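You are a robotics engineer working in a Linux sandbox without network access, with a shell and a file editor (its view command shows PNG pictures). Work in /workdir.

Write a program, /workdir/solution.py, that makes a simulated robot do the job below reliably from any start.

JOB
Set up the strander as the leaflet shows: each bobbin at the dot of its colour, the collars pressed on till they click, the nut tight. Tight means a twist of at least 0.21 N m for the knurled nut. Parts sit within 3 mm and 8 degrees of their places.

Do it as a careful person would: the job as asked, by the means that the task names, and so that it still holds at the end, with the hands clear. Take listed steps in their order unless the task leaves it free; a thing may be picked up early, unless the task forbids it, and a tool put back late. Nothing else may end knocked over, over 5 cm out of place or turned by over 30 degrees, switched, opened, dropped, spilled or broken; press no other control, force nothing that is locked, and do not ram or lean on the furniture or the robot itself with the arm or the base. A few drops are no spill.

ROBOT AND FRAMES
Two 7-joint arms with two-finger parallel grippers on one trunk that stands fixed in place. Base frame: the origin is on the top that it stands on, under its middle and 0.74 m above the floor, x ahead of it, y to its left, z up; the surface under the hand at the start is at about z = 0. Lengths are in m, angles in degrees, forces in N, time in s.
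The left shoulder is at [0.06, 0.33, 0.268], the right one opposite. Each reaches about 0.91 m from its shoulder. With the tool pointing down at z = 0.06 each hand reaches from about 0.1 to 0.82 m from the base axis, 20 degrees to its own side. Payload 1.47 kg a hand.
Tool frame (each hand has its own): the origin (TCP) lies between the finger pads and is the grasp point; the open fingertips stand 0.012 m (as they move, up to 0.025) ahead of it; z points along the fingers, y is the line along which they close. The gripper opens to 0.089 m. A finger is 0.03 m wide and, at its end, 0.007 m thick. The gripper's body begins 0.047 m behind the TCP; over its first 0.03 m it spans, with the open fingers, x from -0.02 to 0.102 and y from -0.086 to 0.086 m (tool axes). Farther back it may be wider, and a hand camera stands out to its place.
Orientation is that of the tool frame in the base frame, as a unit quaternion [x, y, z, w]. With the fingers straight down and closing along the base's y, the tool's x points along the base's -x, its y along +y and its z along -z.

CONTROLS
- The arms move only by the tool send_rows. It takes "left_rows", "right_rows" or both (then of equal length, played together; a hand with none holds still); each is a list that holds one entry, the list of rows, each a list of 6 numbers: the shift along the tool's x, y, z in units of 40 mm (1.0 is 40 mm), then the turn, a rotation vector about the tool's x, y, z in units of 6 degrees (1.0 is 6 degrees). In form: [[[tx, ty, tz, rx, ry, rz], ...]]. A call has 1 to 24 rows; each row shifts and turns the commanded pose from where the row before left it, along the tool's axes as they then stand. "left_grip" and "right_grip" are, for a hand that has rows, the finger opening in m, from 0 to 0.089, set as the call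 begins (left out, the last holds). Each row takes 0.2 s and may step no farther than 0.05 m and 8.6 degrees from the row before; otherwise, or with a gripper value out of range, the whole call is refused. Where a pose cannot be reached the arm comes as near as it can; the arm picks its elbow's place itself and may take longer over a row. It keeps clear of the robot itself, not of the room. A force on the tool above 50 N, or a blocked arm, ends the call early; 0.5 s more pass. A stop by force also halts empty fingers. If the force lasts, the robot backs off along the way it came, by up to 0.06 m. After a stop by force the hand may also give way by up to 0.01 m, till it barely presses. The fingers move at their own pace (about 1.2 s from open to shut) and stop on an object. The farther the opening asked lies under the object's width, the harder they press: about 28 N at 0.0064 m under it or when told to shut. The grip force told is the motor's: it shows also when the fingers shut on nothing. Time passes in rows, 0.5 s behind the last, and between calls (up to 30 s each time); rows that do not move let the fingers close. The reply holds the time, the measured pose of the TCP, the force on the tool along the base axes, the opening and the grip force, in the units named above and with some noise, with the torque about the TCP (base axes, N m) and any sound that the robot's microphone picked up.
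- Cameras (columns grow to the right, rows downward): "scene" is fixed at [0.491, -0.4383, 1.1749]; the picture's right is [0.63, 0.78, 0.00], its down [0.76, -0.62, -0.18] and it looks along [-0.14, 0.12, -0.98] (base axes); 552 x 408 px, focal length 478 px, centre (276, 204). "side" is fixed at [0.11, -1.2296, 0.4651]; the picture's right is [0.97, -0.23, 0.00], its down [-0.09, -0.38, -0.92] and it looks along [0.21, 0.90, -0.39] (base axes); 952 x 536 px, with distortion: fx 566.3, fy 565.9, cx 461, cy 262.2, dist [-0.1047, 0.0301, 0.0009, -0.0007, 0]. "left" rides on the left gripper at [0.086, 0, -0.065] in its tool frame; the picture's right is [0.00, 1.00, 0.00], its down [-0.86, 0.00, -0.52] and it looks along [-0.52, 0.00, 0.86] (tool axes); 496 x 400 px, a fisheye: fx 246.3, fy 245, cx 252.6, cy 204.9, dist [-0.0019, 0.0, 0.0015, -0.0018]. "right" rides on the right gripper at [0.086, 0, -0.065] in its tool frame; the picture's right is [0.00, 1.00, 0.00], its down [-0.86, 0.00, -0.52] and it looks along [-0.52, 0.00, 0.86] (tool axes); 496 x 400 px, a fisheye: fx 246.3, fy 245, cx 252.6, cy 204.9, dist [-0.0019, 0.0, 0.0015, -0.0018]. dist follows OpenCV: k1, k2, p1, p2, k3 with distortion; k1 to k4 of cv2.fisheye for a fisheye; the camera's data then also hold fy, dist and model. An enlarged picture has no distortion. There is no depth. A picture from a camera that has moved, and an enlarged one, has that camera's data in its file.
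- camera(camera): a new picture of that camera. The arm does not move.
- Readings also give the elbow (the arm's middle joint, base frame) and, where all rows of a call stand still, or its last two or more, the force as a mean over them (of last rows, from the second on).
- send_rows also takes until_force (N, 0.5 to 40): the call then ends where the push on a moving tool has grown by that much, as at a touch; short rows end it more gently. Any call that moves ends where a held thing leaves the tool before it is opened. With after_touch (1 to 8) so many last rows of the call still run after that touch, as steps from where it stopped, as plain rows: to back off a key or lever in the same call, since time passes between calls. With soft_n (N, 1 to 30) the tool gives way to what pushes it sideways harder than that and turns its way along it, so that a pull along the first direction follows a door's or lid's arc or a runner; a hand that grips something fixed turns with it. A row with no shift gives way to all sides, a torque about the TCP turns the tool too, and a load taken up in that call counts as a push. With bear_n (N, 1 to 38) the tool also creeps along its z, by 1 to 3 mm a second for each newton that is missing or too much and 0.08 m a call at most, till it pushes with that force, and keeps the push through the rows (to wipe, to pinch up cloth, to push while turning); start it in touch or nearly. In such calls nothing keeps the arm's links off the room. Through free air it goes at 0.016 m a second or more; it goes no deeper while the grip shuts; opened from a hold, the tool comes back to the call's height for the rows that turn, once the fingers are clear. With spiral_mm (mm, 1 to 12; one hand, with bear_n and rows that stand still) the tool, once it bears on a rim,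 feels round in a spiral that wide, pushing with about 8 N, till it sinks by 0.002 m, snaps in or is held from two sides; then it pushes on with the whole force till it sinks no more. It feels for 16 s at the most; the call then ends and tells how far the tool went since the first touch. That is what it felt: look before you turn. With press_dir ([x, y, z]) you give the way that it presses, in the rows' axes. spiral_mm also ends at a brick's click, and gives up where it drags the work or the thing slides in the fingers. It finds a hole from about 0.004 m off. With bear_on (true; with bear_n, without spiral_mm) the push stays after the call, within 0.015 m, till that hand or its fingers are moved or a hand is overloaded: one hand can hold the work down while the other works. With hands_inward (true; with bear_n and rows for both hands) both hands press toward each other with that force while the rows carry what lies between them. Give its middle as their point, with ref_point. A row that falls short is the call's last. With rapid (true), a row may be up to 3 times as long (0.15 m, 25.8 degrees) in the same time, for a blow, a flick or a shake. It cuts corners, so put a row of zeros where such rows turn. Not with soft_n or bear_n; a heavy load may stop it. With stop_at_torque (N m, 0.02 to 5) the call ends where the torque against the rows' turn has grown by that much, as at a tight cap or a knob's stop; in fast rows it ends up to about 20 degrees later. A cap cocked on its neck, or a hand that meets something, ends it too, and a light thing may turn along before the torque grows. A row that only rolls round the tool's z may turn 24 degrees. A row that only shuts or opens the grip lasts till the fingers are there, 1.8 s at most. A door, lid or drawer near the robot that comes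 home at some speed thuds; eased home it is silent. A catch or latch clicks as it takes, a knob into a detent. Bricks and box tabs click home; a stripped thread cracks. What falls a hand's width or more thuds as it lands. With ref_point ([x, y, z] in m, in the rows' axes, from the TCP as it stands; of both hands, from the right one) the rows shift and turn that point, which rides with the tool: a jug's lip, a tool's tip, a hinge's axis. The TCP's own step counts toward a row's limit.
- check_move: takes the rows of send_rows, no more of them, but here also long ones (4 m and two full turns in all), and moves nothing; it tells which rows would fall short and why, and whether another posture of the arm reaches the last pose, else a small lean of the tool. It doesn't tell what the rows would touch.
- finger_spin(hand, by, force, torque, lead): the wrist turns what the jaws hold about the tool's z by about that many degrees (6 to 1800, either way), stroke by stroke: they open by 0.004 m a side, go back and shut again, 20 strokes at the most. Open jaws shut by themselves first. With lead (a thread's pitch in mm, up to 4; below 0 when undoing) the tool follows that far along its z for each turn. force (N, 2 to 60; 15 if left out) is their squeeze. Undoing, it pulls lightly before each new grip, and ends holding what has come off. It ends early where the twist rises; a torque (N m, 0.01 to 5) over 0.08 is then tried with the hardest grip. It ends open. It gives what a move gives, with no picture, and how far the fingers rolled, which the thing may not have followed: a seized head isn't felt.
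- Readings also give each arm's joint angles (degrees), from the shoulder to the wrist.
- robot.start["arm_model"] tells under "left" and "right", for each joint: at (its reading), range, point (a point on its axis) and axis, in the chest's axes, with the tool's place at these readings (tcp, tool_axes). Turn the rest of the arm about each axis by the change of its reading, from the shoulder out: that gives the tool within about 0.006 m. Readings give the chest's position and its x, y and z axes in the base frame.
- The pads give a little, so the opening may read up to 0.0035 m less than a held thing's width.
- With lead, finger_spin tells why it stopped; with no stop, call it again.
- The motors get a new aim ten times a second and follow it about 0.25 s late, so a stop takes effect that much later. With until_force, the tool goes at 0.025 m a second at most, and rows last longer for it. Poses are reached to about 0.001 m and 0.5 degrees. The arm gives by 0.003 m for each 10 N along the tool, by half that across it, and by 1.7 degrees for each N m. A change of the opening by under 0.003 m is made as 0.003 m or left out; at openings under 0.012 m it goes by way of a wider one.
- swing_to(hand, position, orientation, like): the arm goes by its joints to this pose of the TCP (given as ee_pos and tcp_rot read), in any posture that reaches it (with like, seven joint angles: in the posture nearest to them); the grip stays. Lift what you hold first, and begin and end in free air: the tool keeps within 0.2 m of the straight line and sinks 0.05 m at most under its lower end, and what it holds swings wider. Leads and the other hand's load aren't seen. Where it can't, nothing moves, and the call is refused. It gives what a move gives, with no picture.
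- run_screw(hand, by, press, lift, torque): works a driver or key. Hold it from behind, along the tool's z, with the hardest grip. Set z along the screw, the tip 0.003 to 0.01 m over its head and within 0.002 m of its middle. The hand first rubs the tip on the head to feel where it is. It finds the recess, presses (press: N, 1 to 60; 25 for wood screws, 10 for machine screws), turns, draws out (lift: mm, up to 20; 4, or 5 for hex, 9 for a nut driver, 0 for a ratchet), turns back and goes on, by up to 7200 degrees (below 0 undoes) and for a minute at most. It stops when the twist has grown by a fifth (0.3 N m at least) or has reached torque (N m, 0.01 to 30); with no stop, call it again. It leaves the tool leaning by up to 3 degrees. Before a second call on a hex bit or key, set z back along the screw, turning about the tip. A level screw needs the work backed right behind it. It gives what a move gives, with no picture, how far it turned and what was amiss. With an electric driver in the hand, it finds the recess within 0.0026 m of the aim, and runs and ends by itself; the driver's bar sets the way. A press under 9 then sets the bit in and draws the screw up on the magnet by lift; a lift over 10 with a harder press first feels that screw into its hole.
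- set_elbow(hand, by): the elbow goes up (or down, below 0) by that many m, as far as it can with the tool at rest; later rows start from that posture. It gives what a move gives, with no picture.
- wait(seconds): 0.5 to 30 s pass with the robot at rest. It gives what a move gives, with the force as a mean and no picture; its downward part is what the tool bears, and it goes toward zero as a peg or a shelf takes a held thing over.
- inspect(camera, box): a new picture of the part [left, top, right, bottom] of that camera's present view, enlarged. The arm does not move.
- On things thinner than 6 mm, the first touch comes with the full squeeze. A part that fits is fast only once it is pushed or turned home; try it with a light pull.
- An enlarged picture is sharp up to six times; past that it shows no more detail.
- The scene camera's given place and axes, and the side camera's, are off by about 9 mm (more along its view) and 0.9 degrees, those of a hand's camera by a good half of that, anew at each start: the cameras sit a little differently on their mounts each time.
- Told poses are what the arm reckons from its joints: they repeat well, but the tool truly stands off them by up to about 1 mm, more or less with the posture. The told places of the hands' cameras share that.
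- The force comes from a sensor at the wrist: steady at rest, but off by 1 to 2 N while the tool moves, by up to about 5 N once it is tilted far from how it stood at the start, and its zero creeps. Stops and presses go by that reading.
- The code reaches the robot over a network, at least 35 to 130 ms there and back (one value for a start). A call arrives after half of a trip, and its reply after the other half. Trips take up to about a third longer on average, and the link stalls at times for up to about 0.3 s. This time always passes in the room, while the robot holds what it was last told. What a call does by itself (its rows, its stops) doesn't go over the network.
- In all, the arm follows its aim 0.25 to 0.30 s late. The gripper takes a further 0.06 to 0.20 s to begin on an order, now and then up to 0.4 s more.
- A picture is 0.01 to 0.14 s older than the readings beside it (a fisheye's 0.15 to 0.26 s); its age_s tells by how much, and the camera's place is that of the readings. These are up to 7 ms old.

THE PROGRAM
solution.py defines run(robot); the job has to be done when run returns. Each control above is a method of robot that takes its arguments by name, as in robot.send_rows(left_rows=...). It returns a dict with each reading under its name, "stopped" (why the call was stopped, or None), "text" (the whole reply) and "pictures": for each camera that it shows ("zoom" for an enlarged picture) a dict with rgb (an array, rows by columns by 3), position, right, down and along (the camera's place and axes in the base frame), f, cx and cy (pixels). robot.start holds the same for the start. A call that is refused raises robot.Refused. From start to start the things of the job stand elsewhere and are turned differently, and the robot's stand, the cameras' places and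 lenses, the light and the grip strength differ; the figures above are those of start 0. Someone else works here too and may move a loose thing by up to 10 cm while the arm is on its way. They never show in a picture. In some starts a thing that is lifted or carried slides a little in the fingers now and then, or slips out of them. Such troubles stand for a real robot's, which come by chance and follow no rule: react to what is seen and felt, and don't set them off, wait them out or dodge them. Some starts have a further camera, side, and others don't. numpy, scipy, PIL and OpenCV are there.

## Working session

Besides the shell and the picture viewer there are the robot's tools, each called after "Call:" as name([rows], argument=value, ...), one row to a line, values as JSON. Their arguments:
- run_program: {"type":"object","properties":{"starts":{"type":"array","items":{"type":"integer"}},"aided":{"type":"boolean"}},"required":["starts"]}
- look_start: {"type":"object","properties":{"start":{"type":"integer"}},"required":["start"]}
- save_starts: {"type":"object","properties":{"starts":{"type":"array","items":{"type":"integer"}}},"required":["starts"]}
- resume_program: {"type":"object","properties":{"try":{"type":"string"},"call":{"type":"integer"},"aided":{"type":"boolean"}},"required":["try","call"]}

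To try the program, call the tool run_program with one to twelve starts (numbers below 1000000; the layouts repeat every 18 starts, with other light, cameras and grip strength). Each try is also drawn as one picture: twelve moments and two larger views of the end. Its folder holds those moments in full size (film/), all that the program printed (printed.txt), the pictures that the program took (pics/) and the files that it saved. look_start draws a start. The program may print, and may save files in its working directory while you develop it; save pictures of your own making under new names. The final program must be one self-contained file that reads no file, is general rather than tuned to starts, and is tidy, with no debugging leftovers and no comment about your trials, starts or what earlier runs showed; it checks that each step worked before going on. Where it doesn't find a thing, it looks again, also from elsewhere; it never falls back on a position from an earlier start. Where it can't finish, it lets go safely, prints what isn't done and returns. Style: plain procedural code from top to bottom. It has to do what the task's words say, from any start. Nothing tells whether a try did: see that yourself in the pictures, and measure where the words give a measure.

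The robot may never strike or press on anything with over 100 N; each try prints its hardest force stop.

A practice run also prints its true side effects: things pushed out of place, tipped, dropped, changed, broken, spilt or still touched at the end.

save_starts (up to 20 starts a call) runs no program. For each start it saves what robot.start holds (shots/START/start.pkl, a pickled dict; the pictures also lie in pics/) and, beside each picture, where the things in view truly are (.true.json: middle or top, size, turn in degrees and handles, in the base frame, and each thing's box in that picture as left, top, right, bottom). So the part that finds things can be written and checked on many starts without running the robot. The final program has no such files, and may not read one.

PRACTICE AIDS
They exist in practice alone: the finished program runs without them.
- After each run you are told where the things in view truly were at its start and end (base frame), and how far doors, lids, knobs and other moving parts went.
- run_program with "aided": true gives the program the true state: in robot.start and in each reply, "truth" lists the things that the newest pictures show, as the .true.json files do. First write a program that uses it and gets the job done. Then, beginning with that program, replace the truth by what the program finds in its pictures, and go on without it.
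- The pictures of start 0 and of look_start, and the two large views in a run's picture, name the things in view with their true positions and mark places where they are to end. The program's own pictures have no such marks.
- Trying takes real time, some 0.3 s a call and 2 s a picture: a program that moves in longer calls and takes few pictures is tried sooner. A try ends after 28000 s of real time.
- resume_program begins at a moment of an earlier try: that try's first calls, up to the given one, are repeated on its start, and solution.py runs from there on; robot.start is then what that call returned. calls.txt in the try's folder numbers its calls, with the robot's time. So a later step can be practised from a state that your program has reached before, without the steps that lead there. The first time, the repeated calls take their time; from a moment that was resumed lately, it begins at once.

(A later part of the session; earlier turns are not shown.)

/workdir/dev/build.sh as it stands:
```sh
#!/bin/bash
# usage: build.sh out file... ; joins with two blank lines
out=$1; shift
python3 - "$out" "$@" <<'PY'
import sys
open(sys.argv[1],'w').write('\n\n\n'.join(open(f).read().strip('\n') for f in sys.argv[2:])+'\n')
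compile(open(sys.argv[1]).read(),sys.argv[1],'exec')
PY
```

```bash
cd /workdir; cat src/c_room.py
```

```text
# ---------------------------------------------------------------- what stands on the bench

def column(centre, radius, top):
    """An upright body, as its ground plan and its height."""
    return centre[:2] + radius * level(np.arange(0, 360, 10))[:, :2], top


def block(centre, yaw, along, across, top):
    corners = np.array([[along[i], across[j], 0] for i, j in ((0, 0), (1, 0), (1, 1), (0, 1))])
    return centre[:2] + (corners @ yawed(yaw).T)[:, :2], top


def spindle(number):
    return job.strander.centre + SPINDLE_RING * level(job.strander.yaw + 30 + 60 * number)


def part_frames(part, places=None):
    """The part's own frame, or what it would be at rows of [x, y, z, yaw]."""
    shape, places = KINDS[part.kind], np.r_[part.foot, part.yaw] if places is None else places
    axes = yawed(places[..., 3]) @ Rotation.from_euler("y", part.pitch, degrees=True).as_matrix()
    middle = places[..., :3] + UP * stature(part) / 2
    return middle - axes[..., 2] * shape.height / 2, axes


def stature(part):
    return 2 * KINDS[part.kind].radius if part.pitch == LYING else KINDS[part.kind].height


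def part_bodies(part):
    shape, z = KINDS[part.kind], part.foot[2]
    if part.pitch == LYING:
        ends, sides = np.outer((shape.height / 2, shape.radius), (-1, 1))
        return [block(part.foot, part.yaw, ends, sides, z + stature(part))]
    if part.kind == "plate":
        return [column(part.foot, shape.radius, z + 0.007), column(part.foot, 0.015, z + shape.height)]
    bodies = [column(part.foot, shape.radius, z + shape.height)]
    if part.kind == "bridge":
        ends = (-BRIDGE_HALF_LENGTH, BRIDGE_HALF_LENGTH)
        bodies.append(block(part.foot, part.yaw, ends, (-0.012, 0.012), z + shape.height))
    return bodies


def floor_at(points):
    """The height of the flat ground under these points: the disc, the strander's base or the bench."""
    local = np.abs((points - job.strander.centre) @ yawed(job.strander.yaw))[..., :2]
    return np.select([length(local) < DISC_RADIUS, (local < BASE_HALF).all(-1)], [DISC_Z, BASE_Z], 0.0)


def fixed_bodies():
    """The strander with what is on it, the leaflet, and the robot's feet."""
    centre, yaw = job.strander.centre, job.strander.yaw
    bodies = [block(centre, yaw, *np.outer(BASE_HALF, (-1, 1)), BASE_Z), column(centre, DISC_RADIUS, DISC_Z),
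              column(centre, 0.012, 0.125), column(centre, 0.008, 0.163)]
    bolts = placed(grid((-0.145, 0.145), (-0.055, 0.055), [0]), (centre, yawed(yaw)))
    bodies += [column(bolt, 0.006, 0.018) for bolt in bolts]
    bodies += [column(spindle(number), 0.006, 0.105) for number in range(6)]
    bodies += [column(centre + side * POST_OFFSET * level(yaw), 0.008, 0.207) for side in (-1, 1)]
    for part in job.seated:
        bodies += part_bodies(part)
    foot, facing, sides = job.leaflet.foot, job.leaflet.yaw, (-BOARD_WIDTH / 2, BOARD_WIDTH / 2)
    for share in np.arange(0, 1, 1 / 16):
        depth = (share * BOARD_RUN - 0.003, BOARD_FOOT)
        bodies.append(block(foot, facing, depth, sides, (share + 1 / 16) * BOARD_RISE))
    for shoulder in job.shoulder.values():
        bodies += [column(shoulder, 0.066, 0.015), column(shoulder, 0.052, 0.33)]
    return bodies + [column(np.zeros(3), 0.052, 0.06), block(np.zeros(3), 0, (-0.12, 0.05), (-0.03, 0.03), 0.12),
                     column(np.array([-0.04, 0]), 0.03, 2.0)]


def hide(seen, view, points, bodies, margin=0.004):
    """Clear in the mask of a flattened view what these bodies cover."""
    corner, step, z = points[0, 0, :2], points[0, 1, 0] - points[0, 0, 0], points[0, 0, 2]
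    covered = np.zeros(seen.shape, np.uint8)
    for plan, top in bodies:
        if top > z:
            stretch = (view.position[2] - z) / max(view.position[2] - top, 0.02)
            plan = np.r_[plan, view.position[:2] + (plan - view.position[:2]) * stretch]
        elif top < z - 0.012:
            continue
        cv2.fillConvexPoly(covered, cv2.convexHull(np.int32((plan - corner) / step + 0.5)), 1)
    seen &= cv2.dilate(covered, np.uint8(ring(0, margin, step))) == 0


# ---------------------------------------------------------------- finding things

def strander_in(view):
    """(score, centre, yaw) of the best match for a grey disc between two blue wings."""
    step = 0.004
    image, points, seen = flatten(view, (0.4, 0.0), 0.03, 0.6, step)
    tints = tint(image)
    grey = zone_mean(likeness(tints, "disc", 1.5) * seen, ring(0, 0.115, step))
    blue = likeness(tints, "base", 2) * seen
    beyond = ring(0.125, 0.18, step)
    offsets = grid(*[(np.arange(len(beyond)) - len(beyond) // 2) * step] * 2)[:, ::-1]
    best = (0.0, None, None)
    for yaw in range(0, 180, 4):
        wings = (np.abs(offsets @ yawed(yaw)[:2, :2]) < (0.16, 0.07)).all(1).reshape(beyond.shape) & beyond
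        score = grey * zone_mean(blue, wings)
        if score.max() > best[0]:
            best = (float(score.max()), points.reshape(-1, 3)[score.argmax()] * (1, 1, 0), yaw)
    return best


def dot_places(centre, yaw):
    return centre + DOT_RING * level(yaw + 30 + 60 * np.arange(6)) + DISC_Z * UP


def dots_in(view):
    """The dots that this view shows, as (number, pixel, colour)."""
    around = np.arange(0, 360, 10)
    one_dot = np.concatenate([circle(radius, 0, around) for radius in (0.0102, 0.0114)])
    disc = np.concatenate([circle(0.0105, DISC_Z, around[::2], place * (1, 1, 0)) for place in dot_places(0, 0)]
                          + [circle(DISC_RADIUS, DISC_Z, around)])
    start = np.r_[job.strander.centre, job.strander.yaw]
    rough, _ = fit_outline(view, disc, upright_frames, start, (0.008, 0.008, 0.004, 2))
    dots = []
    for number, place in enumerate(dot_places(rough[:3], rough[3])):
        fine, share = fit_outline(view, one_dot, upright_frames, np.r_[place, 0], (0.001, 0.001, 0.0005, 0))
        image, _, seen = flatten(view, fine, fine[2], 0.005, 0.001)
        if share > 0.9 and seen.all():
            dots.append((number, project(view, fine[:3]), np.median(image.reshape(-1, 3), 0)))
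    return dots


def find_leaflet(views):
    """Fit the leaning board, which stands along one side of the strander, to the paper; tell if it fits."""
    def on_board(sideways, upward):
        return np.array([(share * BOARD_RUN, y, share * BOARD_RISE + 0.003) for y, share in grid(sideways, upward)])

    edge = BOARD_WIDTH / 2
    across, rising = np.linspace(-edge + 0.01, edge - 0.01, 14), np.linspace(0.03, 0.9, 7)
    inside = np.r_[on_board(across, [0.02, 0.06]), on_board([-edge + 0.005, edge - 0.005], rising),
                   on_board(across[1::3], rising[1:])]
    outside = np.r_[on_board([-edge - 0.008, edge + 0.008], rising), grid([-0.008, -0.02], across, [0])]
    points = np.r_[inside, outside]
    weights = np.r_[np.ones(len(inside)), np.full(len(outside), -1.5)]
    papers = [likeness(tint(view.image), "paper") for view in views]

    def score(guesses, progress):
        places = placed(points, (guesses * (1, 1, 0), yawed(guesses[:, 2])))
        total = 0.0
        for view, paper in zip(views, papers):
            pixels = project(view, places)
            found = sample(cv2.GaussianBlur(paper, (0, 0), 4 - 3 * progress), pixels)
            total = total + ((found - 0.25) * in_sight(view, places, pixels)) @ weights
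        return total

    sides = job.strander.yaw + np.array([90, -90])
    guesses = [best_guess(score, np.r_[(job.strander.centre + 0.2 * level(side))[:2], side], (0.04, 0.04, 8))
               for side in sides]
    scores = score(np.array(guesses), 1.0)
    x, y, yaw = guesses[scores.argmax()]
    job.leaflet = SimpleNamespace(foot=np.array([x, y, 0.0]), yaw=yaw)
    job.wall_yaw = sides[scores.argmax()]
    return scores.max() > 8


def note_bench(view):
    """Add the bare wood in this view to the map of the bench."""
    image, points, seen = flatten(view, (0.4, 0.0), 0.0, 1.0, 0.01)
    wood = np.uint8(seen & (likeness(tint(image), "wood", 1.3) > 0.4))
    job.bench_points = points
    job.bench = job.bench | cv2.morphologyEx(wood, cv2.MORPH_OPEN, np.ones((3, 3), np.uint8))


def on_bench(points):
    """Which points lie over the bench and clear of its edges."""
    whole = cv2.morphologyEx(job.bench, cv2.MORPH_CLOSE, np.uint8(ring(0, 0.05, 0.01)))
    cells = np.clip(np.int32((points - job.bench_points[0, 0]) / 0.01 + 0.5), 0, len(whole) - 1)
    return cv2.erode(whole, np.uint8(ring(0, 0.02, 0.01)))[cells[..., 1], cells[..., 0]] > 0


def wall_body():
    """The wall stands behind the leaflet, where the bench ends."""
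    centre, backward = job.strander.centre, level(job.wall_yaw)
    plan, _ = block(job.leaflet.foot, job.leaflet.yaw, (0, BOARD_FOOT), (-BOARD_WIDTH / 2, BOARD_WIDTH / 2), 0)
    behind = ((plan - centre[:2]) @ backward[:2]).max()
    bench = (job.bench_points[job.bench > 0] - centre) @ backward
    while np.count_nonzero(np.abs(bench - behind - 0.015) < 0.005) > 12:
        behind += 0.005
    return block(centre, job.wall_yaw, (behind, 2.0), (-2.0, 2.0), 2.0)


def new_part(kind, foot, yaw=0.0, colour=None, pitch=UPRIGHT):
    """A part: foot is the point under its middle, and the top of a lying one points along its yaw."""
    return SimpleNamespace(kind=kind, colour=colour, foot=np.array(foot, float), yaw=float(yaw), pitch=pitch,
                           place=None, setbacks=0)


def name_of(part):
    return f"{part.colour} {part.kind}" if part.colour else part.kind


def is_round(part):
    return KINDS[part.kind].symmetry == 24


def same_place(part, another):
    return part.kind == another.kind and apart(part.foot, another.foot) < 1.8 * KINDS[part.kind].radius


def peaks(score, points, least, spacing):
    """The points where the score is highest in its surroundings, the best first."""
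    score = score.copy()
    while score.max() > least:
        point = points.reshape(-1, 3)[score.argmax()]
        score[apart(points, point) < spacing] = 0
        yield point


def parts_in(view, centre, half):
    """The upright loose parts in a square of the bench, and a test for whether a part has left its place."""
    step, bodies, found = 0.0015, fixed_bodies(), []
    layers = {}
    for z in (0.05, 0.018):
        image, points, seen = flatten(view, centre, z, half, step)
        hide(seen, view, points, bodies)
        seen &= apart(points, view.position) < 1.25 * (view.position[2] - z)
        layers[z] = (tint(image), points, seen)

    tints, points, seen = layers[0.05]
    core = zone_mean(np.clip((115 - lightness(tints)) / 30, 0, 1) * seen, ring(0, 0.011, step))
    for colour in BOBBIN_COLOURS:
        face = zone_mean(likeness(tints, colour, 1.3) * seen, ring(0.0155, 0.0215, step))
        for point in peaks(face * core, points, 0.55, 0.05):
            found.append(new_part("bobbin", point * (1, 1, 0), colour=colour))

    tints, points, seen = layers[0.018]
    free = seen.copy()
    hide(free, view, points, [body for part in found for body in part_bodies(part)], 0.002)
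    yellow = free & (likeness(tints, "bridge", 1.3) > 0.3)
    light = np.log(lightness(tints) + 10)
    boss = ring(0.014, 0.02, step)
    hole = zone_mean(light, boss) - zone_mean(light, ring(0, 0.01, step))
    for point in peaks(zone_mean(yellow, boss) ** 2 * np.tanh(hole / 0.2), points, 0.5, 0.16):
        bar = points[yellow & (np.abs(apart(points, point) - 0.06) < 0.03)] - point
        along = level(2 * bearing(bar)).sum(0)
        if length(along) * step ** 2 > 0.0012:
            found.append(new_part("bridge", point * (1, 1, 0), bearing(along) / 2))
    for point in peaks(zone_mean(likeness(tints, "plate", 1.3) * free, ring(0.017, 0.042, step)), points, 0.45, 0.09):
        found.append(new_part("plate", (point + (point - view.position) * 0.013 / view.position[2]) * (1, 1, 0)))
    hide(free, view, points, [body for part in found for body in part_bodies(part)], 0.002)
    wood = zone_mean(likeness(tints, "wood", 2), ring(0.018, 0.026, step))
    orange, brass = likeness(tints, "collar", 1.3), likeness(tints, "nut")
    steel = np.maximum(likeness(tints, "die", 1.3), np.clip((tints[..., 2] - 150) / 30, 0, 1))
    for kind, colour, contrast in (("collar", orange, 0.3), ("nut", brass, 0.4), ("die", steel, 1.0)):
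        face = ring(0.0065, KINDS[kind].radius - 0.0015, step)
        hole = zone_mean(light, face) - zone_mean(light, ring(0, 0.003, step))
        score = zone_mean(colour * free, face) * np.tanh(hole / contrast) * np.clip(wood / 0.35, 0, 1)
        found += [new_part(kind, point * (1, 1, 0)) for point in peaks(score, points, 0.4, 0.022)]

    def is_gone(part):
        tints, points, seen = layers[0.05 if part.kind == "bobbin" else 0.018]
        radius, shown = KINDS[part.kind].radius, seen if part.kind == "bobbin" else free
        under = apart(points, part.foot) < radius
        moved = any(name_of(new) == name_of(part) and apart(new.foot, part.foot) < 0.13 for new in found)
        if np.count_nonzero(under & shown) * step ** 2 < 2.9 * radius ** 2:
            return moved and part.kind != "collar"
        return moved or np.ptp(np.log(lightness(tints[under]) + 10)) < 0.5

    return found, is_gone


def fit_part(view, part, spread):
    """[x, y, z, yaw] of an upright part near where it is expected, and the share of its edges that shows."""
    yaw = part.yaw
    if part.kind == "plate":
        image, points, _ = flatten(view, part.foot, part.foot[2] + 0.006, 0.042, 0.001)
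        eyelets = (np.abs(apart(points, part.foot) - EYELET_RING) < 0.005) * np.maximum(tint(image)[..., 2] - 110, 0)
        yaw = bearing((eyelets[..., None] * level(6 * bearing(points - part.foot))).sum((0, 1))) / 6
    edges = outline(part.kind, bearing(view.position - part.foot) - yaw)
    spread = (*spread, {"plate": 2, "bridge": 1}.get(part.kind, 0))
    return fit_outline(view, edges, upright_frames, np.r_[part.foot, yaw], spread)


def fit_pose(view, part, spread):
    """How sharply a round part's edges show, and the part, moved to fit the picture the same way up."""
    origin, axes = part_frames(part)
    edges, start = whole_outline(part.kind, (view.position - origin) @ axes), np.r_[part.foot, part.yaw]
    spread = (spread, spread, 0, 5000 * spread * (part.pitch == LYING))
    fit, _ = fit_outline(view, edges, lambda places: part_frames(part, places), start, spread, 0.02)
    narrow, wide = (steps_across(view, edges, part_frames(part, fit[None]), 1, reach) for reach in (1, 4))
    grain = np.median(length(cv2.GaussianBlur(view.image[2:] - view.image[:-2], (0, 0), 1)))
    sureness = np.tanh(np.maximum(narrow - wide / 4 - grain, 0) / 5).mean()
    return sureness, new_part(part.kind, fit[:3], fit[3], part.colour, part.pitch)


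def pose_in(view, part):
    """How sure it is, and how a round part stands or lies near where it is thought to be.

    Only the nut shows which end is its top; any other part is taken to point the way that it was thought to.
    """
    radius, step = KINDS[part.kind].radius, 0.001
    image, points, _ = flatten(view, part.foot, part.foot[2] + radius, radius + 0.018, step)
    odd = zone_mean(oddness(image, np.ones(image.shape[:2], bool), 255), ring(0, 1.2 * radius, step))
    odd[apart(points, part.foot) > 0.009] = -1
    middle = np.r_[points[odd >= odd.max() - 0.02].mean(0)[:2], part.foot[2]]
    poses = [(0, UPRIGHT if part.pitch == LYING else part.pitch)]
    poses += [(part.yaw + turn, LYING) for turn in range(-90, 90, 30)]
    if part.kind == "nut":
        poses += [(yaw + 180, UPSIDE_DOWN - pitch) for yaw, pitch in poses]
    rough = [fit_pose(view, new_part(part.kind, foot, yaw, part.colour, pitch), 0.002)
             for foot in (part.foot, middle) for yaw, pitch in poses]
    return max((fit_pose(view, guess, 0.0006) for _, guess in rough), key=lambda fit: fit[0])


def strays_in(view, centre, wanted):
    """Patches of a part's colour that nothing known explains, on the bench or on the strander, the likeliest first.

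    Each is told as a part that has toppled away from the centre.
    """
    radius, step, scores, places = KINDS[wanted.kind].radius, 0.002, [], []
    colour, patch = wanted.colour or wanted.kind, ring(0, radius, step)
    bodies = fixed_bodies() + [body for part in job.loose for body in part_bodies(part)]
    for floor in (0.0, BASE_Z, DISC_Z):
        image, points, seen = flatten(view, centre, floor + radius, 0.22, step)
        hide(seen, view, points, [body for body in bodies if floor < body[1] < 1], 0.003)
        seen &= (floor_at(points) == floor) & (on_bench(points) | (floor > 0))
        odd = oddness(image, seen, 3 * len(patch))
        tinged = zone_mean(odd * likeness(tint(image), colour, 2), patch)
        scores.append(zone_mean(odd, patch) * np.clip(tinged / 0.2, 0, 1 + tinged))
        places.append(points - radius * UP)
    return [new_part(wanted.kind, foot, bearing(foot - centre), wanted.colour, LYING)
            for foot in peaks(np.array(scores), np.array(places), 0.45, 2.5 * radius)]
```

```bash
cd /workdir; cat src/b_see.py
```

```text
# ---------------------------------------------------------------- pictures

def as_view(camera, picture):
    """A picture with its colours balanced and its camera's place corrected."""
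    u, _, vt = np.linalg.svd(np.column_stack([picture["right"], picture["down"], picture["along"]]))
    view = SimpleNamespace(
        camera=camera, told=(np.asarray(picture["position"], float), u @ vt),
        focal=np.array([picture["f"], picture.get("fy", picture["f"])]),
        centre=np.array([picture["cx"], picture["cy"]]),
        fisheye=picture["dist"] if picture.get("model") == "fisheye" else None,
        image=np.asarray(picture["rgb"], np.float32) * job.gain.get(camera, np.float32(1)))
    return mounted(view, job.mount.get(camera, np.zeros(6)))


def mounted(view, mount):
    position, axes = view.told
    view.position = position + axes @ mount[:3]
    view.axes = axes @ Rotation.from_rotvec(mount[3:]).as_matrix()
    return view


def project(view, points):
    rays = (points - view.position) @ view.axes
    if view.fisheye is None:
        scale = 1 / np.maximum(rays[..., 2], 1e-4)
    else:
        off_axis = np.hypot(rays[..., 0], rays[..., 1]) + 1e-9
        angle = np.arctan2(off_axis, rays[..., 2])
        bent = angle * np.polyval([*view.fisheye[::-1], 1], np.minimum(angle, 1.3) ** 2)
        scale = bent / off_axis
    return view.centre + view.focal * rays[..., :2] * scale[..., None]


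def sample(image, pixels):
    pixels = pixels.astype(np.float32)
    return cv2.remap(image, pixels[..., 0], pixels[..., 1], cv2.INTER_LINEAR, borderMode=cv2.BORDER_REPLICATE)


def in_sight(view, points, pixels):
    """Which points lie in the picture and, for a hand camera, clear of its fingers and rim."""
    rows, columns = view.image.shape[:2]
    inside = (pixels > 1).all(-1) & (pixels < (columns - 2, rows - 2)).all(-1)
    if view.camera in HANDS:
        rays = (points - view.position) @ view.axes
        inside &= (rays[..., 1] < 0.13 * rays[..., 2]) & (rays[..., 2] > 0.55 * length(rays))
    return inside


def flatten(view, centre, z, half, step):
    """The level plane at this height as the view shows it: image, points and what is in sight."""
    ticks = np.arange(-half, half + step / 2, step)
    points = np.stack(np.broadcast_arrays(centre[0] + ticks, centre[1] + ticks[:, None], z), -1)
    pixels = project(view, points)
    return sample(view.image, pixels), points, in_sight(view, points, pixels)


def tint(colours):
    """Colours as a point of the colour wheel, which glare leaves alone, and the white that is in them."""
    red, green, blue = np.moveaxis(np.asarray(colours, np.float32), -1, 0)
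    return np.stack([red - (green + blue) / 2, 0.866 * (green - blue), np.minimum(np.minimum(red, green), blue)], -1)


def lightness(tints):
    return np.hypot(tints[..., 0], tints[..., 1]) + tints[..., 2]


def likeness(tints, colour, slack=1.0):
    """From 0 to 1, how much each pixel looks like this colour."""
    x, y, white = tint(COLOURS[colour])
    strength = np.hypot(x, y)
    paler = (strength - (tints[..., 0] * x + tints[..., 1] * y) / strength) / (6 + 0.2 * strength)
    off_hue = (tints[..., 1] * x - tints[..., 0] * y) / strength / (3.5 + 0.025 * strength)
    return np.exp(-0.5 * (paler ** 2 + off_hue ** 2 + ((tints[..., 2] - white - 15) / 55) ** 2) / slack ** 2)


def oddness(image, seen, window):
    """From 0 to 1, how much each pixel's hue stands out from the ground round it, be that in light or in shade."""
    hues = np.log(image + 8)
    hues = np.uint8(np.clip(128 + 100 * (hues - hues.mean(-1, keepdims=True)), 0, 255))
    hues[~seen] = np.median(hues[seen], 0) if seen.any() else 0
    return np.clip(length(np.float32(hues) - cv2.medianBlur(hues, window)) / 15 - 0.5, 0, 1) * seen


def zone_mean(values, zone):
    return cv2.filter2D(values.astype(np.float32), -1, (zone / zone.sum()).astype(np.float32))


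def ring(inner, outer, step):
    ticks = np.arange(-np.ceil(outer / step), np.ceil(outer / step) + 1) * step
    radius = np.hypot(ticks, ticks[:, None])
    return (radius >= inner) & (radius <= outer)


def balance(camera, picture):
    """The gain that gives the bench, the warmest of the large surfaces, its usual colour in this camera."""
    image, _, seen = flatten(as_view(camera, picture), (0.3, picture["position"][1] / 2), 0.0, 0.4, 0.008)
    colours = image[seen & (image.max(-1) > 40)]
    if len(colours) < 500:
        raise Setback(f"the {camera} camera does not see the bench")
    hues = -np.diff(np.log(colours + 1))
    wood = np.argsort(-hues.sum(1))[len(hues) // 12:len(hues) // 4]
    for _ in range(2):
        wood = length(hues - np.median(hues[wood], 0)) < 0.14
    return np.float32(COLOURS["wood"] / np.median(colours[wood], 0))


def best_guess(score, start, spread, rounds=12):
    """Maximise score(guesses, progress) by drawing guesses ever closer round the best ones."""
    random = np.random.default_rng(0)
    mean, shape = np.array(start, float), np.diag(np.square(spread))
    count = 60 + 12 * np.count_nonzero(spread) ** 2
    for progress in np.linspace(0, 1, rounds):
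        guesses = random.multivariate_normal(mean, shape, count * (4 if progress == 0 else 1))
        guesses[0] = mean
        best = guesses[np.argsort(-score(guesses, progress))[:count // 10]]
        mean = best.mean(0)
        shape = 1.3 * np.cov(best.T) + 0.08 * shape
    return mean


def circle(radius, z, bearings, centre=0.0):
    """Points of a circle, each with its tangent."""
    return np.stack([centre + radius * level(bearings) + z * UP, level(bearings + 90)], 1)


def segment(start, end, count):
    """Points of a straight line, each with its tangent."""
    span = np.subtract(end, start)
    return np.stack([np.linspace(start, end, count), np.tile(span / length(span), (count, 1))], 1)


def outline(kind, toward):
    """The edges of an upright part that a camera at this bearing in the part's frame sees."""
    shape, around = KINDS[kind], np.arange(0, 360, 7.5)
    edges = [circle(radius, z, around) for radius, z in shape.rims]
    if kind == "bridge":
        flanks = np.r_[np.arange(45, 136, 7.5), np.arange(225, 316, 7.5)]
        edges.append(circle(shape.radius, shape.height, flanks))
        for end, side in itertools.product((-1, 1), (-0.012, 0.012)):
            edges.append(segment((0.022 * end, side, shape.height), (0.14 * end, side, shape.height), 24))
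    else:
        edges.append(circle(shape.barrels[0][0], 0.0, toward + np.arange(-55, 56, 5)))
    if kind == "plate":
        edges += [circle(0.0043, 0.006, around[::4], EYELET_RING * level(angle)) for angle in range(0, 360, 60)]
    return np.concatenate(edges)


def whole_outline(kind, eye):
    """The edges of a round part, whichever way up it is, as seen from this point of its own frame."""
    shape, toward, around = KINDS[kind], bearing(eye), np.arange(0, 360, 15)
    edges, slant = [], (eye[2] - shape.height / 2) / length(eye)
    for radius, z in shape.rims[:2] if abs(slant) > 0.25 else []:
        underside = (min(radius, shape.barrels[0][0]), shape.height - z)
        edges.append(circle(*((radius, z) if slant > 0 else underside), around))
    for radius, low, high in shape.barrels:
        half = np.degrees(np.arccos(min(radius / length(eye[:2]), 0.9)))
        edges += [circle(radius, z, toward + np.linspace(-half, half, 18)) for z in (low, high)]
        for flank in radius * level(toward + np.array([-half, half])):
            edges.append(segment(flank + low * UP, flank + high * UP, int(24 * (high - low) / shape.height) + 2))
    return np.concatenate(edges)


def steps_across(view, edges, frames, blur, reach):
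    """How much the picture changes across each point of these edges, for each frame."""
    on_edge = project(view, placed(edges[:, 0], frames))
    along = project(view, placed(edges[:, 0] + 1e-4 * edges[:, 1], frames)) - on_edge
    across = along[..., ::-1] * (1, -1) * (reach / length(along))[..., None]
    image = cv2.GaussianBlur(view.image, (0, 0), blur)
    return length(sample(image, on_edge + across) - sample(image, on_edge - across))


def fit_outline(view, edges, frames_for, start, spread, pull=0.0):
    """The parameters that lay these edges on the picture's, and the share of edges that was found.

    frames_for turns rows of parameters into frames; pull draws the parameters toward start.
    """
    points = placed(edges[:, 0], frames_for(np.array([start], float)))[0]
    pixels = project(view, points)
    edges = edges[(pixels > 3).all(-1) & (pixels < np.array(view.image.shape[1::-1]) - 4).all(-1)]
    if len(edges) < 12:
        return np.array(start, float), 0.0
    coarsest = max(1.0, 0.3 * spread[0] * view.focal[0] / length(points.mean(0) - view.position))

    def score(guesses, progress):
        blur = coarsest ** max(0.0, 1 - 1.4 * progress)
        drift = (((guesses - start) / np.maximum(spread, 1e-6)) ** 2).sum(1)
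        return np.log1p(steps_across(view, edges, frames_for(guesses), blur, blur) / 8).mean(1) - pull * drift

    best = best_guess(score, start, spread)
    return best, float((steps_across(view, edges, frames_for(best[None]), 1, 1) > 7).mean())


def upright_frames(guesses):
    """Frames for rows of [x, y, z, yaw]."""
    return guesses[:, :3], yawed(guesses[:, 3])
```

```bash
cd /workdir; cat src/d_plan.py
```

```text
# ---------------------------------------------------------------- room for the hands

def other(hand):
    return HANDS[1 - HANDS.index(hand)]


def raised(stances, rise):
    return stances + (0, 0, rise, 0, 0)


def fingertip(opening):
    """How far the fingertips stand ahead of the TCP."""
    return np.sqrt(0.056 ** 2 - (opening / 2 - 0.009) ** 2) - 0.031


def hand_points(opening):
    """Points that fill the fingers, their links, the gripper's body and its camera, in the tool frame."""
    tip, half = fingertip(opening), opening / 2
    boxes = [((-0.015, 0.015), (half, half + 0.007), (tip - 0.012, tip)),
             ((-0.015, 0.015), (half, half + 0.013), (tip - 0.04, tip - 0.012)),
             ((-0.012, 0.012), (half, half + 0.017), (tip - 0.055, tip - 0.04)),
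             ((-0.008, 0.008), (half, 0.052 + 0.39 * opening), (-0.1, -0.028 - 0.3 * opening)),
             ((-0.022, 0.03), (0, 0.051), (-0.08, -0.046)), ((-0.037, 0.037), (0, 0.051), (-0.15, -0.08)),
             ((-0.057, -0.033), (0, 0.017), (-0.118, -0.082)), ((0.037, 0.075), (0, 0.006), (-0.125, -0.088)),
             ((0.075, 0.105), (0, 0.014), (-0.098, -0.064))]
    points = np.concatenate([grid(*[np.linspace(low, high, int((high - low) / 0.014) + 2) for low, high in box])
                             for box in boxes])
    return np.r_[points, points * (1, -1, 1)]


def part_points(kind):
    """Points on a part's two ends, in its own frame."""
    points = grid([0.5, 1], np.arange(0, 360, 20))
    points = KINDS[kind].radius * points[:, :1] * level(points[:, 1])
    if kind == "bridge":
        points = np.r_[points, grid(np.linspace(-1, 1, 21) * BRIDGE_HALF_LENGTH, [-0.012, 0.012], [0])]
    return np.r_[points, points + KINDS[kind].height * UP]


def arm_shape(hand, stances):
    """The arm with its elbow up: how far it spans, how its wrist is bent and twisted, and points round its links.

    The elbow's motor stands out to the arm's own side, and may swing farther out where the arm is drawn in.
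    """
    position, axes = frame_of(stances)
    shoulder, pointing = job.shoulder[hand], axes[..., 2]
    flange = position - TOOL_LENGTH * pointing
    forearm = flange - shoulder
    for _ in range(2):
        wrist = flange - WRIST_OFFSET * square_to(pointing, forearm)
        span = length(wrist - shoulder)[..., None]
        outward, along = (wrist - shoulder) / span, (UPPER_ARM ** 2 + span ** 2 - FOREARM ** 2) / (2 * span)
        upward = square_to(outward, UP)
        elbow = shoulder + along * outward + np.sqrt(np.maximum(UPPER_ARM ** 2 - along ** 2, 0)) * upward
        hinge = np.cross(upward, outward)
        forearm = wrist - elbow + FOREARM_KINK * np.cross(hinge, wrist - elbow)
    bent = np.cross(forearm, pointing) / length(forearm)[..., None]
    centres = np.stack([elbow, (elbow + wrist) / 2, wrist, flange, flange + 0.07 * pointing], -2)
    points = centres[..., None, :] + 0.045 * np.r_[level(np.arange(0, 360, 45)), [-UP]]
    ahead = ((elbow - shoulder) * np.cross(hinge, UP)).sum(-1, keepdims=True)
    motor = elbow + np.sign(shoulder[1]) * hinge * np.interp(ahead, (0.05, 0.15), (0.115, 0.07))
    off_wall = (job.wall[0][0] - motor[..., :2]) @ level(job.wall_yaw)[:2] - MOTOR_RADIUS
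    return SimpleNamespace(
        span=span[..., 0], elbow=elbow, off_wall=off_wall, points=points.reshape(*span.shape[:-1], 45, 3),
        bend=(bent * hinge).sum(-1) + 0.3 * length(np.cross(bent, hinge)), lean=stances[..., 4],
        twist=wrap(stances[..., 3] - bearing(flange - shoulder)))


def arm_room(arm):
    """How far the arm is from its limits, a straight wrist and the wall: under 0 it won't do, over 1 it is at ease."""
    shortest = np.interp(np.abs(arm.lean), (10, 40), SHORTEST_SPANS)
    return np.min([(arm.span - shortest) / 0.05, (LONGEST_SPAN - arm.span) / 0.03,
                   (arm.bend - LEAST_BEND) / 0.2, arm.off_wall / 0.02], axis=0)


def cells_of(points):
    return np.int32(np.round(points[..., :2] / MAP_STEP)) + MAP_CELLS // 2


def height_maps(hand, without=None):
    """The tops of all that this hand could hit, with things widened by each of the margins."""
    bodies = fixed_bodies() + [job.wall, column(job.shoulder[hand], OVERHANG_RADIUS, SHOULDER_Z),
                               column(job.shoulder[other(hand)], PARKED_RADIUS, 2.0)]
    bodies += [body for part in job.loose if part is not without for body in part_bodies(part)]
    maps = []
    for margin in MARGINS:
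        heights = np.zeros((MAP_CELLS, MAP_CELLS), np.float32)
        for plan, top in sorted(bodies, key=lambda body: body[1]):
            cv2.fillConvexPoly(heights, cells_of(plan), float(top))
            cv2.polylines(heights, [cells_of(plan)], True, float(top), round(2 * margin / MAP_STEP))
        maps.append(heights)
    return maps


def overlap(heights, points):
    """How far the deepest of these points lies under the map."""
    cells = np.clip(cells_of(points), 0, MAP_CELLS - 1)
    return (heights[cells[..., 1], cells[..., 0]] - points[..., 2]).max(-1)


def stance_costs(hand, stances, prices, opening, rise, maps):
    """These prices plus how awkward each stance is, with a way straight up from it; infinite where it won't do."""
    costs = prices + np.zeros(len(stances))
    for snagged, place in job.snags:
        costs += 3 * (snagged == hand) * (apart(stances, place) < 0.06)
    for height in (0, rise):
        hopeful = np.flatnonzero(np.isfinite(costs))
        arm = arm_shape(hand, raised(stances[hopeful], height))
        room, twisted = arm_room(arm), np.abs(arm.twist) / WIDEST_TWIST
        costs[hopeful] += 0.3 * twisted ** 4 + 1.5 * np.clip(1 - room, 0, 1) ** 2
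        costs[hopeful[(room < 0) | (twisted > 1) | (overlap(maps[-1], arm.points) > 0)]] = np.inf
    tight = np.flatnonzero(np.isfinite(costs))
    points = placed(hand_points(opening), frame_of(stances[tight]))
    for heights, price in zip(maps[::-1], (0.7, 3.0, np.inf)):
        touching = overlap(heights, points) > -0.001
        tight, points = tight[touching], points[touching]
        costs[tight] += price
    return costs


def route(hand, start, goal, load, maps):
    """The lowest clear way round the arm's base between two stances, in finer steps if it is narrow; or None."""
    if apart(start, goal) < 0.002 and np.abs(wrap(goal[3:] - start[3:])).max() < 1:
        return np.array([goal, goal])
    shoulder, points = job.shoulder[hand], np.r_[load, hand_points(jaws(hand))]
    ends = np.array([[bearing(end[:3] - shoulder), apart(end, shoulder), end[2],
                      wrap(end[3] - bearing(end[:3] - shoulder)), end[4]] for end in (start, goal)])
    wrist = job.readings[f"{hand}_joint angles"][6] * np.sign(shoulder[1])
    ends[0, 3] = wrist + wrap(ends[0, 3] - wrist)
    swing, stretch, _, twist, tilt = ends[1] - ends[0]
    for (heights, pace), straighten in itertools.product(zip(maps[::-1], (1, 0.4, 0.3)), (0, 1)):
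        ways = []
        for bulge in BULGES:
            distance = np.hypot(np.radians(swing) * ends[:, 1].max(), abs(stretch) + 3 * abs(bulge))
            angle = np.hypot(swing + twist, abs(tilt) + 3 * straighten * np.abs(ends[:, 4]).max())
            count = int(max(distance / 0.022, angle / 7) / pace) + 2
            azimuth, radius, z, twists, lean = np.linspace(*ends, count).T
            midway = np.sin(np.linspace(0, np.pi, count))
            radius, lean = radius + bulge * midway, lean * (1 - straighten * midway)
            way = np.column_stack([shoulder[:2] + radius[:, None] * level(azimuth)[:, :2], z, azimuth + twists, lean])
            body = placed(points, frame_of(way))
            z = z + np.maximum(np.maximum(overlap(heights, body) + 0.012, CARRY_Z - body[..., 2].min(1)), 0)
            z = np.minimum(np.maximum.accumulate(z), np.maximum.accumulate(z[::-1])[::-1])
            way[:, 2] = np.maximum(z, np.maximum(np.r_[z[1:], 0], np.r_[0, z[:-1]]))
            way = np.r_[[start], way, [goal]]
            arm, carried = arm_shape(hand, way), placed(load, frame_of(way))
            grazing = np.minimum(SHOULDER_RADIUS - apart(carried, shoulder), carried[..., 2] - SHOULDER_Z)
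            trouble = np.c_[-0.04 * arm_room(arm), overlap(heights, arm.points), grazing.max(1, initial=-1)]
            allowed = np.where(trouble[0] > 0, trouble[0] + 0.015, 0.002)
            if (trouble <= allowed).all() and radius.min() > 0.08 and z.max() < 0.55:
                ways.append((way[:, 2].sum() + np.count_nonzero(trouble > 0), way[1:]))
        if ways:
            return min(ways, key=lambda way: way[0])[1]
    return None


# ---------------------------------------------------------------- moving

def call(control, **arguments):
    reply = getattr(job.robot, control)(**arguments)
    job.readings.update(reply)
    return reply


def tool(hand):
    """The tool's frame as the arm reads it."""
    return np.array(job.readings[f"{hand}_ee_pos"]), Rotation.from_quat(job.readings[f"{hand}_tcp_rot"]).as_matrix()


def jaws(hand):
    return job.readings[f"{hand}_grip_width"]


def force_on(hand):
    return np.array(job.readings[f"{hand}_ft_force"])


def rows_along(start, stances, stride, sweep=8):
    """The rows that lead from a frame through these stances."""
    (position, axes), rows = start, []
    for goal, goal_axes in zip(*frame_of(np.array(stances))):
        turn = Rotation.from_matrix(axes.T @ goal_axes).as_rotvec(degrees=True)
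        count = int(max(length(goal - position) / stride, length(turn) / sweep)) + 1
        for _ in range(count):
            rows.append(np.r_[axes.T @ (goal - position) / count / 0.04, turn / count / 6].tolist())
            axes = axes @ Rotation.from_rotvec(turn / count, degrees=True).as_matrix()
        position = goal
    return rows


def send(hand, rows, **options):
    return call("send_rows", **{f"{hand}_rows": [rows]}, **options)


def move(hand, stances, stride=0.04, **options):
    """Take the hand through these stances; tell why it stopped short, if it did. A blocked arm goes back a little."""
    rows, way = rows_along(job.aim[hand], stances, stride), np.r_[[stance_of(job.aim[hand])], stances]
    for first in range(0, len(rows), 24):
        stopped = send(hand, rows[first:first + 24], **options)["stopped"]
        if stopped and "blocked" in stopped:
            job.snags.append((hand, way[-1]))
            passed = way[length(way[:-1, :3] - tool(hand)[0]).argmin()::-1]
            send(hand, rows_along(tool(hand), passed, 0.02, 4)[:4])
        if stopped:
            job.aim[hand] = tool(hand)
            return stopped
    job.aim[hand] = frame_of(stances[-1])
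    return None


def glide(hand, stances, within=0.002):
    """Move through free air, and make up for what the arm misses at the end."""
    position, axes = frame_of(stances[-1])
    for _ in range(4):
        stopped = move(hand, stances)
        if stopped:
            raise Setback(f"the {hand} hand was {stopped}")
        miss = max(length(tool(hand)[0] - position), 0.05 * np.abs(tool(hand)[1] - axes).max())
        if miss < within:
            return
        job.aim[hand], stances = tool(hand), stances[-1:]
    if miss > 0.005:
        raise Setback(f"the {hand} hand falls short")


def lift(hand, z):
    """Raise the hand straight up to this height."""
    stance = stance_of(job.aim[hand])
    stance[2] = max(stance[2], z)
    glide(hand, [stance])


def set_jaws(hand, opening):
    send(hand, [STILL], **{f"{hand}_grip": float(opening)})


def in_reach(hand, stances):
    marks = np.unique(np.linspace(0, len(stances) - 2, 20).astype(int))
    rows = rows_along(job.aim[hand], [*stances[marks], stances[-1]], 1.0, 180)
    return "fall short" not in job.robot.check_move(**{f"{hand}_rows": [rows]})["text"]


def elbow_strays(hand, by):
    return length(arm_shape(hand, stance_of(tool(hand))).elbow - job.readings[f"{hand}_elbow"]) > by


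def follow(hand, way):
    """Go up, across and down, keeping the elbow up; by short stretches near the wall or where a lean draws it down."""
    if way[0, 2] > job.aim[hand][0][2] + 0.005:
        glide(hand, way[:1])
    steps = 20 if np.abs(way[:, 4]).max() < 25 and arm_shape(hand, way).off_wall.min() > 0.08 else 3
    for stretch in np.array_split(way[:-1], len(way) // steps + 1):
        glide(hand, stretch, 0.005)
        if elbow_strays(hand, 0.04):
            call("set_elbow", hand=hand, by=0.15)
        if job.readings[f"{hand}_elbow"][2] < arm_shape(hand, stretch[-1]).elbow[2] - 0.1:
            raise Setback(f"the {hand} elbow hangs too low")
    glide(hand, way[-1:])


def ways_to(hand, stances, costs, rise, maps, load=NO_LOAD):
    """The clear ways to places straight above the cheapest of these stances, as (which stance, way)."""
    for choice in np.argsort(costs)[:min(np.isfinite(costs).sum(), 12)]:
        way = route(hand, stance_of(job.aim[hand]), raised(stances[choice], rise), load, maps)
        if way is not None:
            yield choice, way


def go_to_best(hand, stances, costs, rise, maps, load=NO_LOAD):
    """Travel to a place straight above the cheapest of these stances that the arm can get to; tell which."""
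    for choice, way in ways_to(hand, stances, costs, rise, maps, load):
        if in_reach(hand, np.r_[way, [stances[choice]]]):
            job.parked.discard(hand)
            follow(hand, way)
            return choice
    job.snags.append((hand, stances[costs.argmin()]))
    raise Setback(f"the {hand} hand finds no way")


def resting_stances(hand, azimuth, radii, maps):
    """Upright stances high over the bench, and their costs: least at this bearing and the first of the radii."""
    shoulder = job.shoulder[hand]
    azimuths, radius = grid(np.arange(-45, 166, 5) * np.sign(shoulder[1]), radii).T
    stances = np.column_stack([shoulder[:2] + radius[:, None] * level(azimuths)[:, :2],
                               np.full(len(radius), PARK_Z), azimuths, np.zeros(len(radius))])
    prices = np.abs(azimuths - azimuth) / 10 + 2 * np.abs(radius - radii[0])
    return stances, stance_costs(hand, stances, prices, jaws(hand), 0, maps)


def unwind(hand):
    """Bring back a shoulder or wrist that has turned over, best where the upper arm stands upright."""
    joints, shoulder = job.readings[f"{hand}_joint angles"], job.shoulder[hand]
    if abs(joints[2]) < 95 and joints[5] > 0:
        return
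    maps = height_maps(hand)
    stances, costs = resting_stances(hand, bearing(job.aim[hand][0] - shoulder), [UPRIGHT_ARM_REACH], maps)
    try:
        stance = stances[go_to_best(hand, stances, costs, 0, maps)]
    except Setback:
        stance = stances[costs.argmin()]
        lift(hand, PARK_Z)
    call("swing_to", hand=hand, position=stance[:3].tolist(),
         orientation=Rotation.from_matrix(frame_of(stance)[1]).as_quat().tolist(),
         like=[-stance[3] * np.sign(shoulder[1]), 0, 0, 95, 0, 85, 0])
    job.aim[hand] = tool(hand)


def park(hand):
    """Swing the arm out to its own side."""
    if hand not in job.parked:
        unwind(hand)
        maps = height_maps(hand)
        outward = 95 * np.sign(job.shoulder[hand][1])
        go_to_best(hand, *resting_stances(hand, outward, [0.42, 0.32, 0.59], maps), 0, maps)
        job.parked.add(hand)


def take_picture(camera):
    call("wait", seconds=0.5)
    return as_view(camera, call("camera", camera=camera)["pictures"][camera])


def close_up(hand, point, radius):
    """An enlarged picture of what lies within this radius of a point."""
    call("wait", seconds=0.5)
    position, axes = tool(hand)
    lens = job.lens[hand]
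    lens.told = (position + axes @ lens.on_tool[0], axes @ lens.on_tool[1])
    pixel = project(mounted(lens, job.mount[hand]), point)
    size = np.array(lens.image.shape[1::-1])
    half = int(np.clip(lens.focal[0] * radius / length(point - lens.position), 41, size.min() // 2))
    middle = np.clip(np.round(pixel), half, size - half)
    box = [int(edge) for edge in (*middle - half, *middle + half)]
    return as_view(hand, call("inspect", camera=hand, box=box)["pictures"]["zoom"])


def look_stances(point, distance, slant=15):
    """Stances that have a point at this distance from the camera, so many degrees off the tool's axis."""
    heading, lean = grid(np.arange(0, 360, 15), [-20, -10, 0, 10, 20, 35, 50]).T
    sight = CAMERA_AT + distance * np.array([-np.sin(np.radians(slant)), 0, np.cos(np.radians(slant))])
    return np.column_stack([point - tool_axes(heading, lean) @ sight, heading, lean])


def look_costs(hand, stances, maps, heading=None):
    heading = stance_of(job.aim[hand])[3] if heading is None else heading
    prices = ((stances[:, 4] - 3) / 15) ** 2 + np.abs(wrap(stances[:, 3] - heading)) / 100
    return stance_costs(hand, stances, prices, jaws(hand), 0, maps)
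```

```bash
cd /workdir; ls runs | tail -3; ls runs/047* | head -40; cat dev/hooks.py; cat dev/res.sh; cat dev/seg.sh; cat dev/dbg.sh
```

```text
047_start374
047_start375
047_start377
runs/047_start361:
calls.txt
film
film.png
log.pkl
pics
printed.txt
solution.py
state01.pkl
state02.pkl
state03.pkl
state04.pkl
state05.pkl
state06.pkl
state07.pkl
state08.pkl
state09.pkl
state10.pkl
state11.pkl
state12.pkl
state13.pkl
state14.pkl
state15.pkl
state16.pkl
trace.txt

runs/047_start362:
calls.txt
film
film.png
log.pkl
pics
printed.txt
solution.py
state01.pkl
state02.pkl
state03.pkl
state04.pkl
state05.pkl
state06.pkl


# ================================================================ practice hooks (never in the final file)
import pickle as _pk, time as _tm, traceback as _tb
_L = {'views': [], 'truth': {}}
_t0 = _tm.time()
def _say(*a):
    with open('trace.txt', 'a') as f: print('%6.1f' % job.readings.get('time_s', 0), *a, file=f)
np.set_printoptions(precision=4, suppress=True, linewidth=200)
_call = call
def call(control, **k):
    r = _call(control, **k)
    if 'pictures' in r and r['pictures']:
        cam = k.get('camera')
        _L['views'].append(dict(camera=cam, picture=list(r['pictures'].values())[0], truth=r.get('truth'), mount=dict(job.mount), gain=job.gain,
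            tool=tool(cam) if cam in HANDS else None, jaws=jaws(cam) if cam in HANDS else None, by=[f.name for f in _tb.extract_stack()[-6:-1]],
            state=_pk.dumps({n: getattr(job, n, None) for n in ('strander', 'leaflet', 'wall_yaw', 'seated', 'loose')})))
        _say('  picture', len(_L['views']) - 1, control, cam)
    elif control != 'wait':
        h = k.get('hand') or ('left' if 'left_rows' in k else 'right')
        extra = [l[:150] for l in r['text'].split('\n') if l and not l.startswith(('left_', 'right_', 'chest', 'time_s', 'right joints', 'left joints', 'truth', 'hardest', 'stops so'))]
        _say('  ', control[:5], h[0], len(k[h + '_rows'][0]) if h + '_rows' in k else '', {a: (np.round(b, 3).tolist()) for a, b in k.items() if 'rows' not in a and a != 'hand'} or '', stance_of(tool(h)), 'F', r[h + '_ft_force'], 'w', jaws(h),
             'J', np.round(r[h + '_joint angles']).astype(int).tolist(), extra or '')
    return r
_in_reach = in_reach
def in_reach(hand, stances):
    ok = _in_reach(hand, stances)
    if not ok:
        marks = np.unique(np.linspace(0, len(stances) - 2, 20).astype(int))
        rows = rows_along(job.aim[hand], [*stances[marks], stances[-1]], 1.0, 180)
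        t = job.robot.check_move(**{f"{hand}_rows": [rows]})["text"]
        _say('NOT IN REACH', hand, stances[-1], len(rows), t[t.find('(row'):][:90].replace('\n', ' '))
    return ok
def _trace(name, show=lambda a, r: ''):
    f = globals().get(name)
    if f is None: return
    def g(*a, **k):
        try:
            r = f(*a, **k)
        except Setback as e:
            _say('SETBACK in', name, e); raise
        _say(name, show(a, r))
        return r
    globals()[name] = g
_trace('calibrate', lambda a, r: (a[0], job.strander.centre, job.strander.yaw, job.strander.shift[a[0]], job.mount[a[0]][:3] * 1000, np.degrees(job.mount[a[0]][3:]), len(job.dots)))
_trace('dots_in', lambda a, r: [d[0] for d in r])
_trace('fit_pose', lambda a, r: '%.2f' % r[0]) if 0 else 0
_trace('park', lambda a, r: a[0])
_trace('look_at', lambda a, r: (a[0], len(job.loose)))
_trace('plan', lambda a, r: (name_of(r[0]), r[0].foot, r[1], 'cost %.1f' % r[2].min(), grips_for(r[0])[0][r[2].argmin()][3:], 'to', r[3].foot))
_trace('measure', lambda a, r: (name_of(a[1]), None if r is None else ((r[:3] - a[1].foot) * 1000).round(1), None if r is None else round(r[3], 1), _L.get('fit', [0, 0])[1]))
def _true_held():
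    h = job.held; p, ax = tool(h.hand); own = ax @ tool_axes(h.grip[3], h.grip[4]).T
    mid = p - own @ h.grip[:3] + own[:, 2] * KINDS[h.part.kind].height / 2
    T = [t for t in (_L['views'][-1]['truth'] or []) if h.part.kind in t['name'] and length(t['centre'] - mid) < 0.03]
    return [('true-believed (tool)', (((t['centre'] - mid) @ ax) * 1000).round(1), t['tilt']) for t in T]
_trace('check_grip', lambda a, r: (name_of(job.held.part), (_L['fit'][0] * ([1000] * (len(_L['fit'][0]) - 2) + [1, 1])).round(1), _L['fit'][1], _true_held()))
_trace('press_home')
_trace('tighten')
_trace('slide_out')
import os as _os
_mount, _n = mount, [0]
def mount(seat):
    _n[0] += 1
    _pk.dump({k: v for k, v in vars(job).items() if k not in ('robot', 'overviews', 'readings', 'mishaps')} | {'t': job.readings['time_s']}, open('state%02d.pkl' % _n[0], 'wb'))
    _say('---- state', _n[0], name_of(seat))
    return _mount(seat)
_prepare = prepare
def prepare():
    if job.readings['time_s'] < 1:
        return _prepare()
    vars(job).update(_pk.load(open('/workdir/dev/resume.pkl', 'rb')))

_trace('lower', lambda a, r: '%.1f mm' % (r * 1000))
_trace('mount', lambda a, r: '==== DONE ' + name_of(a[0]))
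_trace('take', lambda a, r: (name_of(a[1]), job.held.grip))
_trace('recover')
def _truth_of(part):
    return [(t['name'][:12], np.round(t['centre'], 3).tolist(), t['tilt']) for t in (_L['views'][-1]['truth'] or []) if part.kind in t['name'] and apart(t['centre'], part.foot) < 0.03]
_trace('plan_righting', lambda a, r: (name_of(r[0]), r[0].foot, r[0].pitch, round(r[0].yaw), r[1], 'cost %.1f' % r[2].min(), grips_for(r[0])[0][r[2].argmin()][3:], 'to', r[3] and (r[3].foot, r[3].pitch, r[3].yaw)))
_trace('pose_in', lambda a, r: (name_of(a[1]), 'sure %.2f' % r[0], r[1].foot, r[1].pitch, round(r[1].yaw), 'TRUE', _truth_of(a[1])))
_trace('strays_in', lambda a, r: (name_of(a[2]), [s.foot.round(3).tolist() for s in r]))
_trace('is_seated', lambda a, r: (name_of(a[1]), r))
_trace('set_down', lambda a, r: (name_of(a[0]), a[0].pitch))
_trace('find', lambda a, r: (name_of(r), r.foot, r.pitch))
_fit_pose = fit_pose
def fit_pose(*a):
    r = _fit_pose(*a); _L['fit'] = (None, round(float(r[0]), 2)); return r
_fit = fit_outline
def fit_outline(view, edges, frames_for, start, spread, pull=0.0):
    r = _fit(view, edges, frames_for, start, spread, pull)
    _L['fit'] = (r[0], round(r[1], 2))
    if _L['views'] and view.fisheye is None:
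        _L['views'][-1]['overlay'] = project(view, placed(edges[:, 0], frames_for(r[0][None])))[0]
        _L['views'][-1]['held'] = _pk.dumps(job.held)
    return r
_run = run
def run(robot):
    if robot.start['time_s'] > 1:
        robot.start.update(_pk.load(open('/workdir/shots/0/start.pkl', 'rb')) | {k: v for k, v in robot.start.items()})
    try:
        _run(robot)
    except Exception:
        print(_tb.format_exc()[-1500:])
    finally:
        _pk.dump(_L, open('log.pkl', 'wb'))
        print('real %.0f s, robot %.0f s' % (_tm.time() - _t0, job.readings.get('time_s', 0)))
def _loud(f):
    def g():
        try: return f()
        except (ValueError, cv2.error):
            print(_tb.format_exc()[-1500:]); raise
    return g
prepare, assemble = _loud(prepare), _loud(assemble)
#!/bin/bash
# res.sh RUN N : prepare resume from state N; prints try and call
d=$(ls -d /workdir/runs/$1*); cp $d/state$(printf %02d $2).pkl /workdir/dev/resume.pkl
python3 - $d <<'PY'
import pickle,sys
t=pickle.load(open('/workdir/dev/resume.pkl','rb'))['t']
L=[l.split() for l in open(sys.argv[1]+'/calls.txt') if l[0].isdigit()]
c=[l for l in L if abs(float(l[1])-t)<0.051 and l[3]!='check_move']
print(sys.argv[1].split('/')[-1],t,c)
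PY
#!/bin/bash
# seg.sh run t0 t1 [width]
awk -v a=$2 -v b=$3 '$1>=a && $1<=b' $(ls -d /workdir/runs/$1*|head -1)/trace.txt | grep -vE "NOT IN|park" | sed -E "s/  +/ /g; s/np.float64//g; s/array//g; s/\[ /[/g; s/ \]/]/g; s/, /,/g; s/the force on the tool changed by as much.*/TOUCH/; s/stopped in row/row/; s/; the commanded pose.*//; s/,'press_dir': \[[^]]*\]//; s/true-believed \(tool\)//" | { [ -z "$J" ] && sed -E "s/ J \[[^]]*\]//" || cat; } | cut -c1-${4:-190}
#!/bin/bash
cd /workdir && dev/build.sh solution.py src/*.py dev/hooks.py && wc -l solution.py
```

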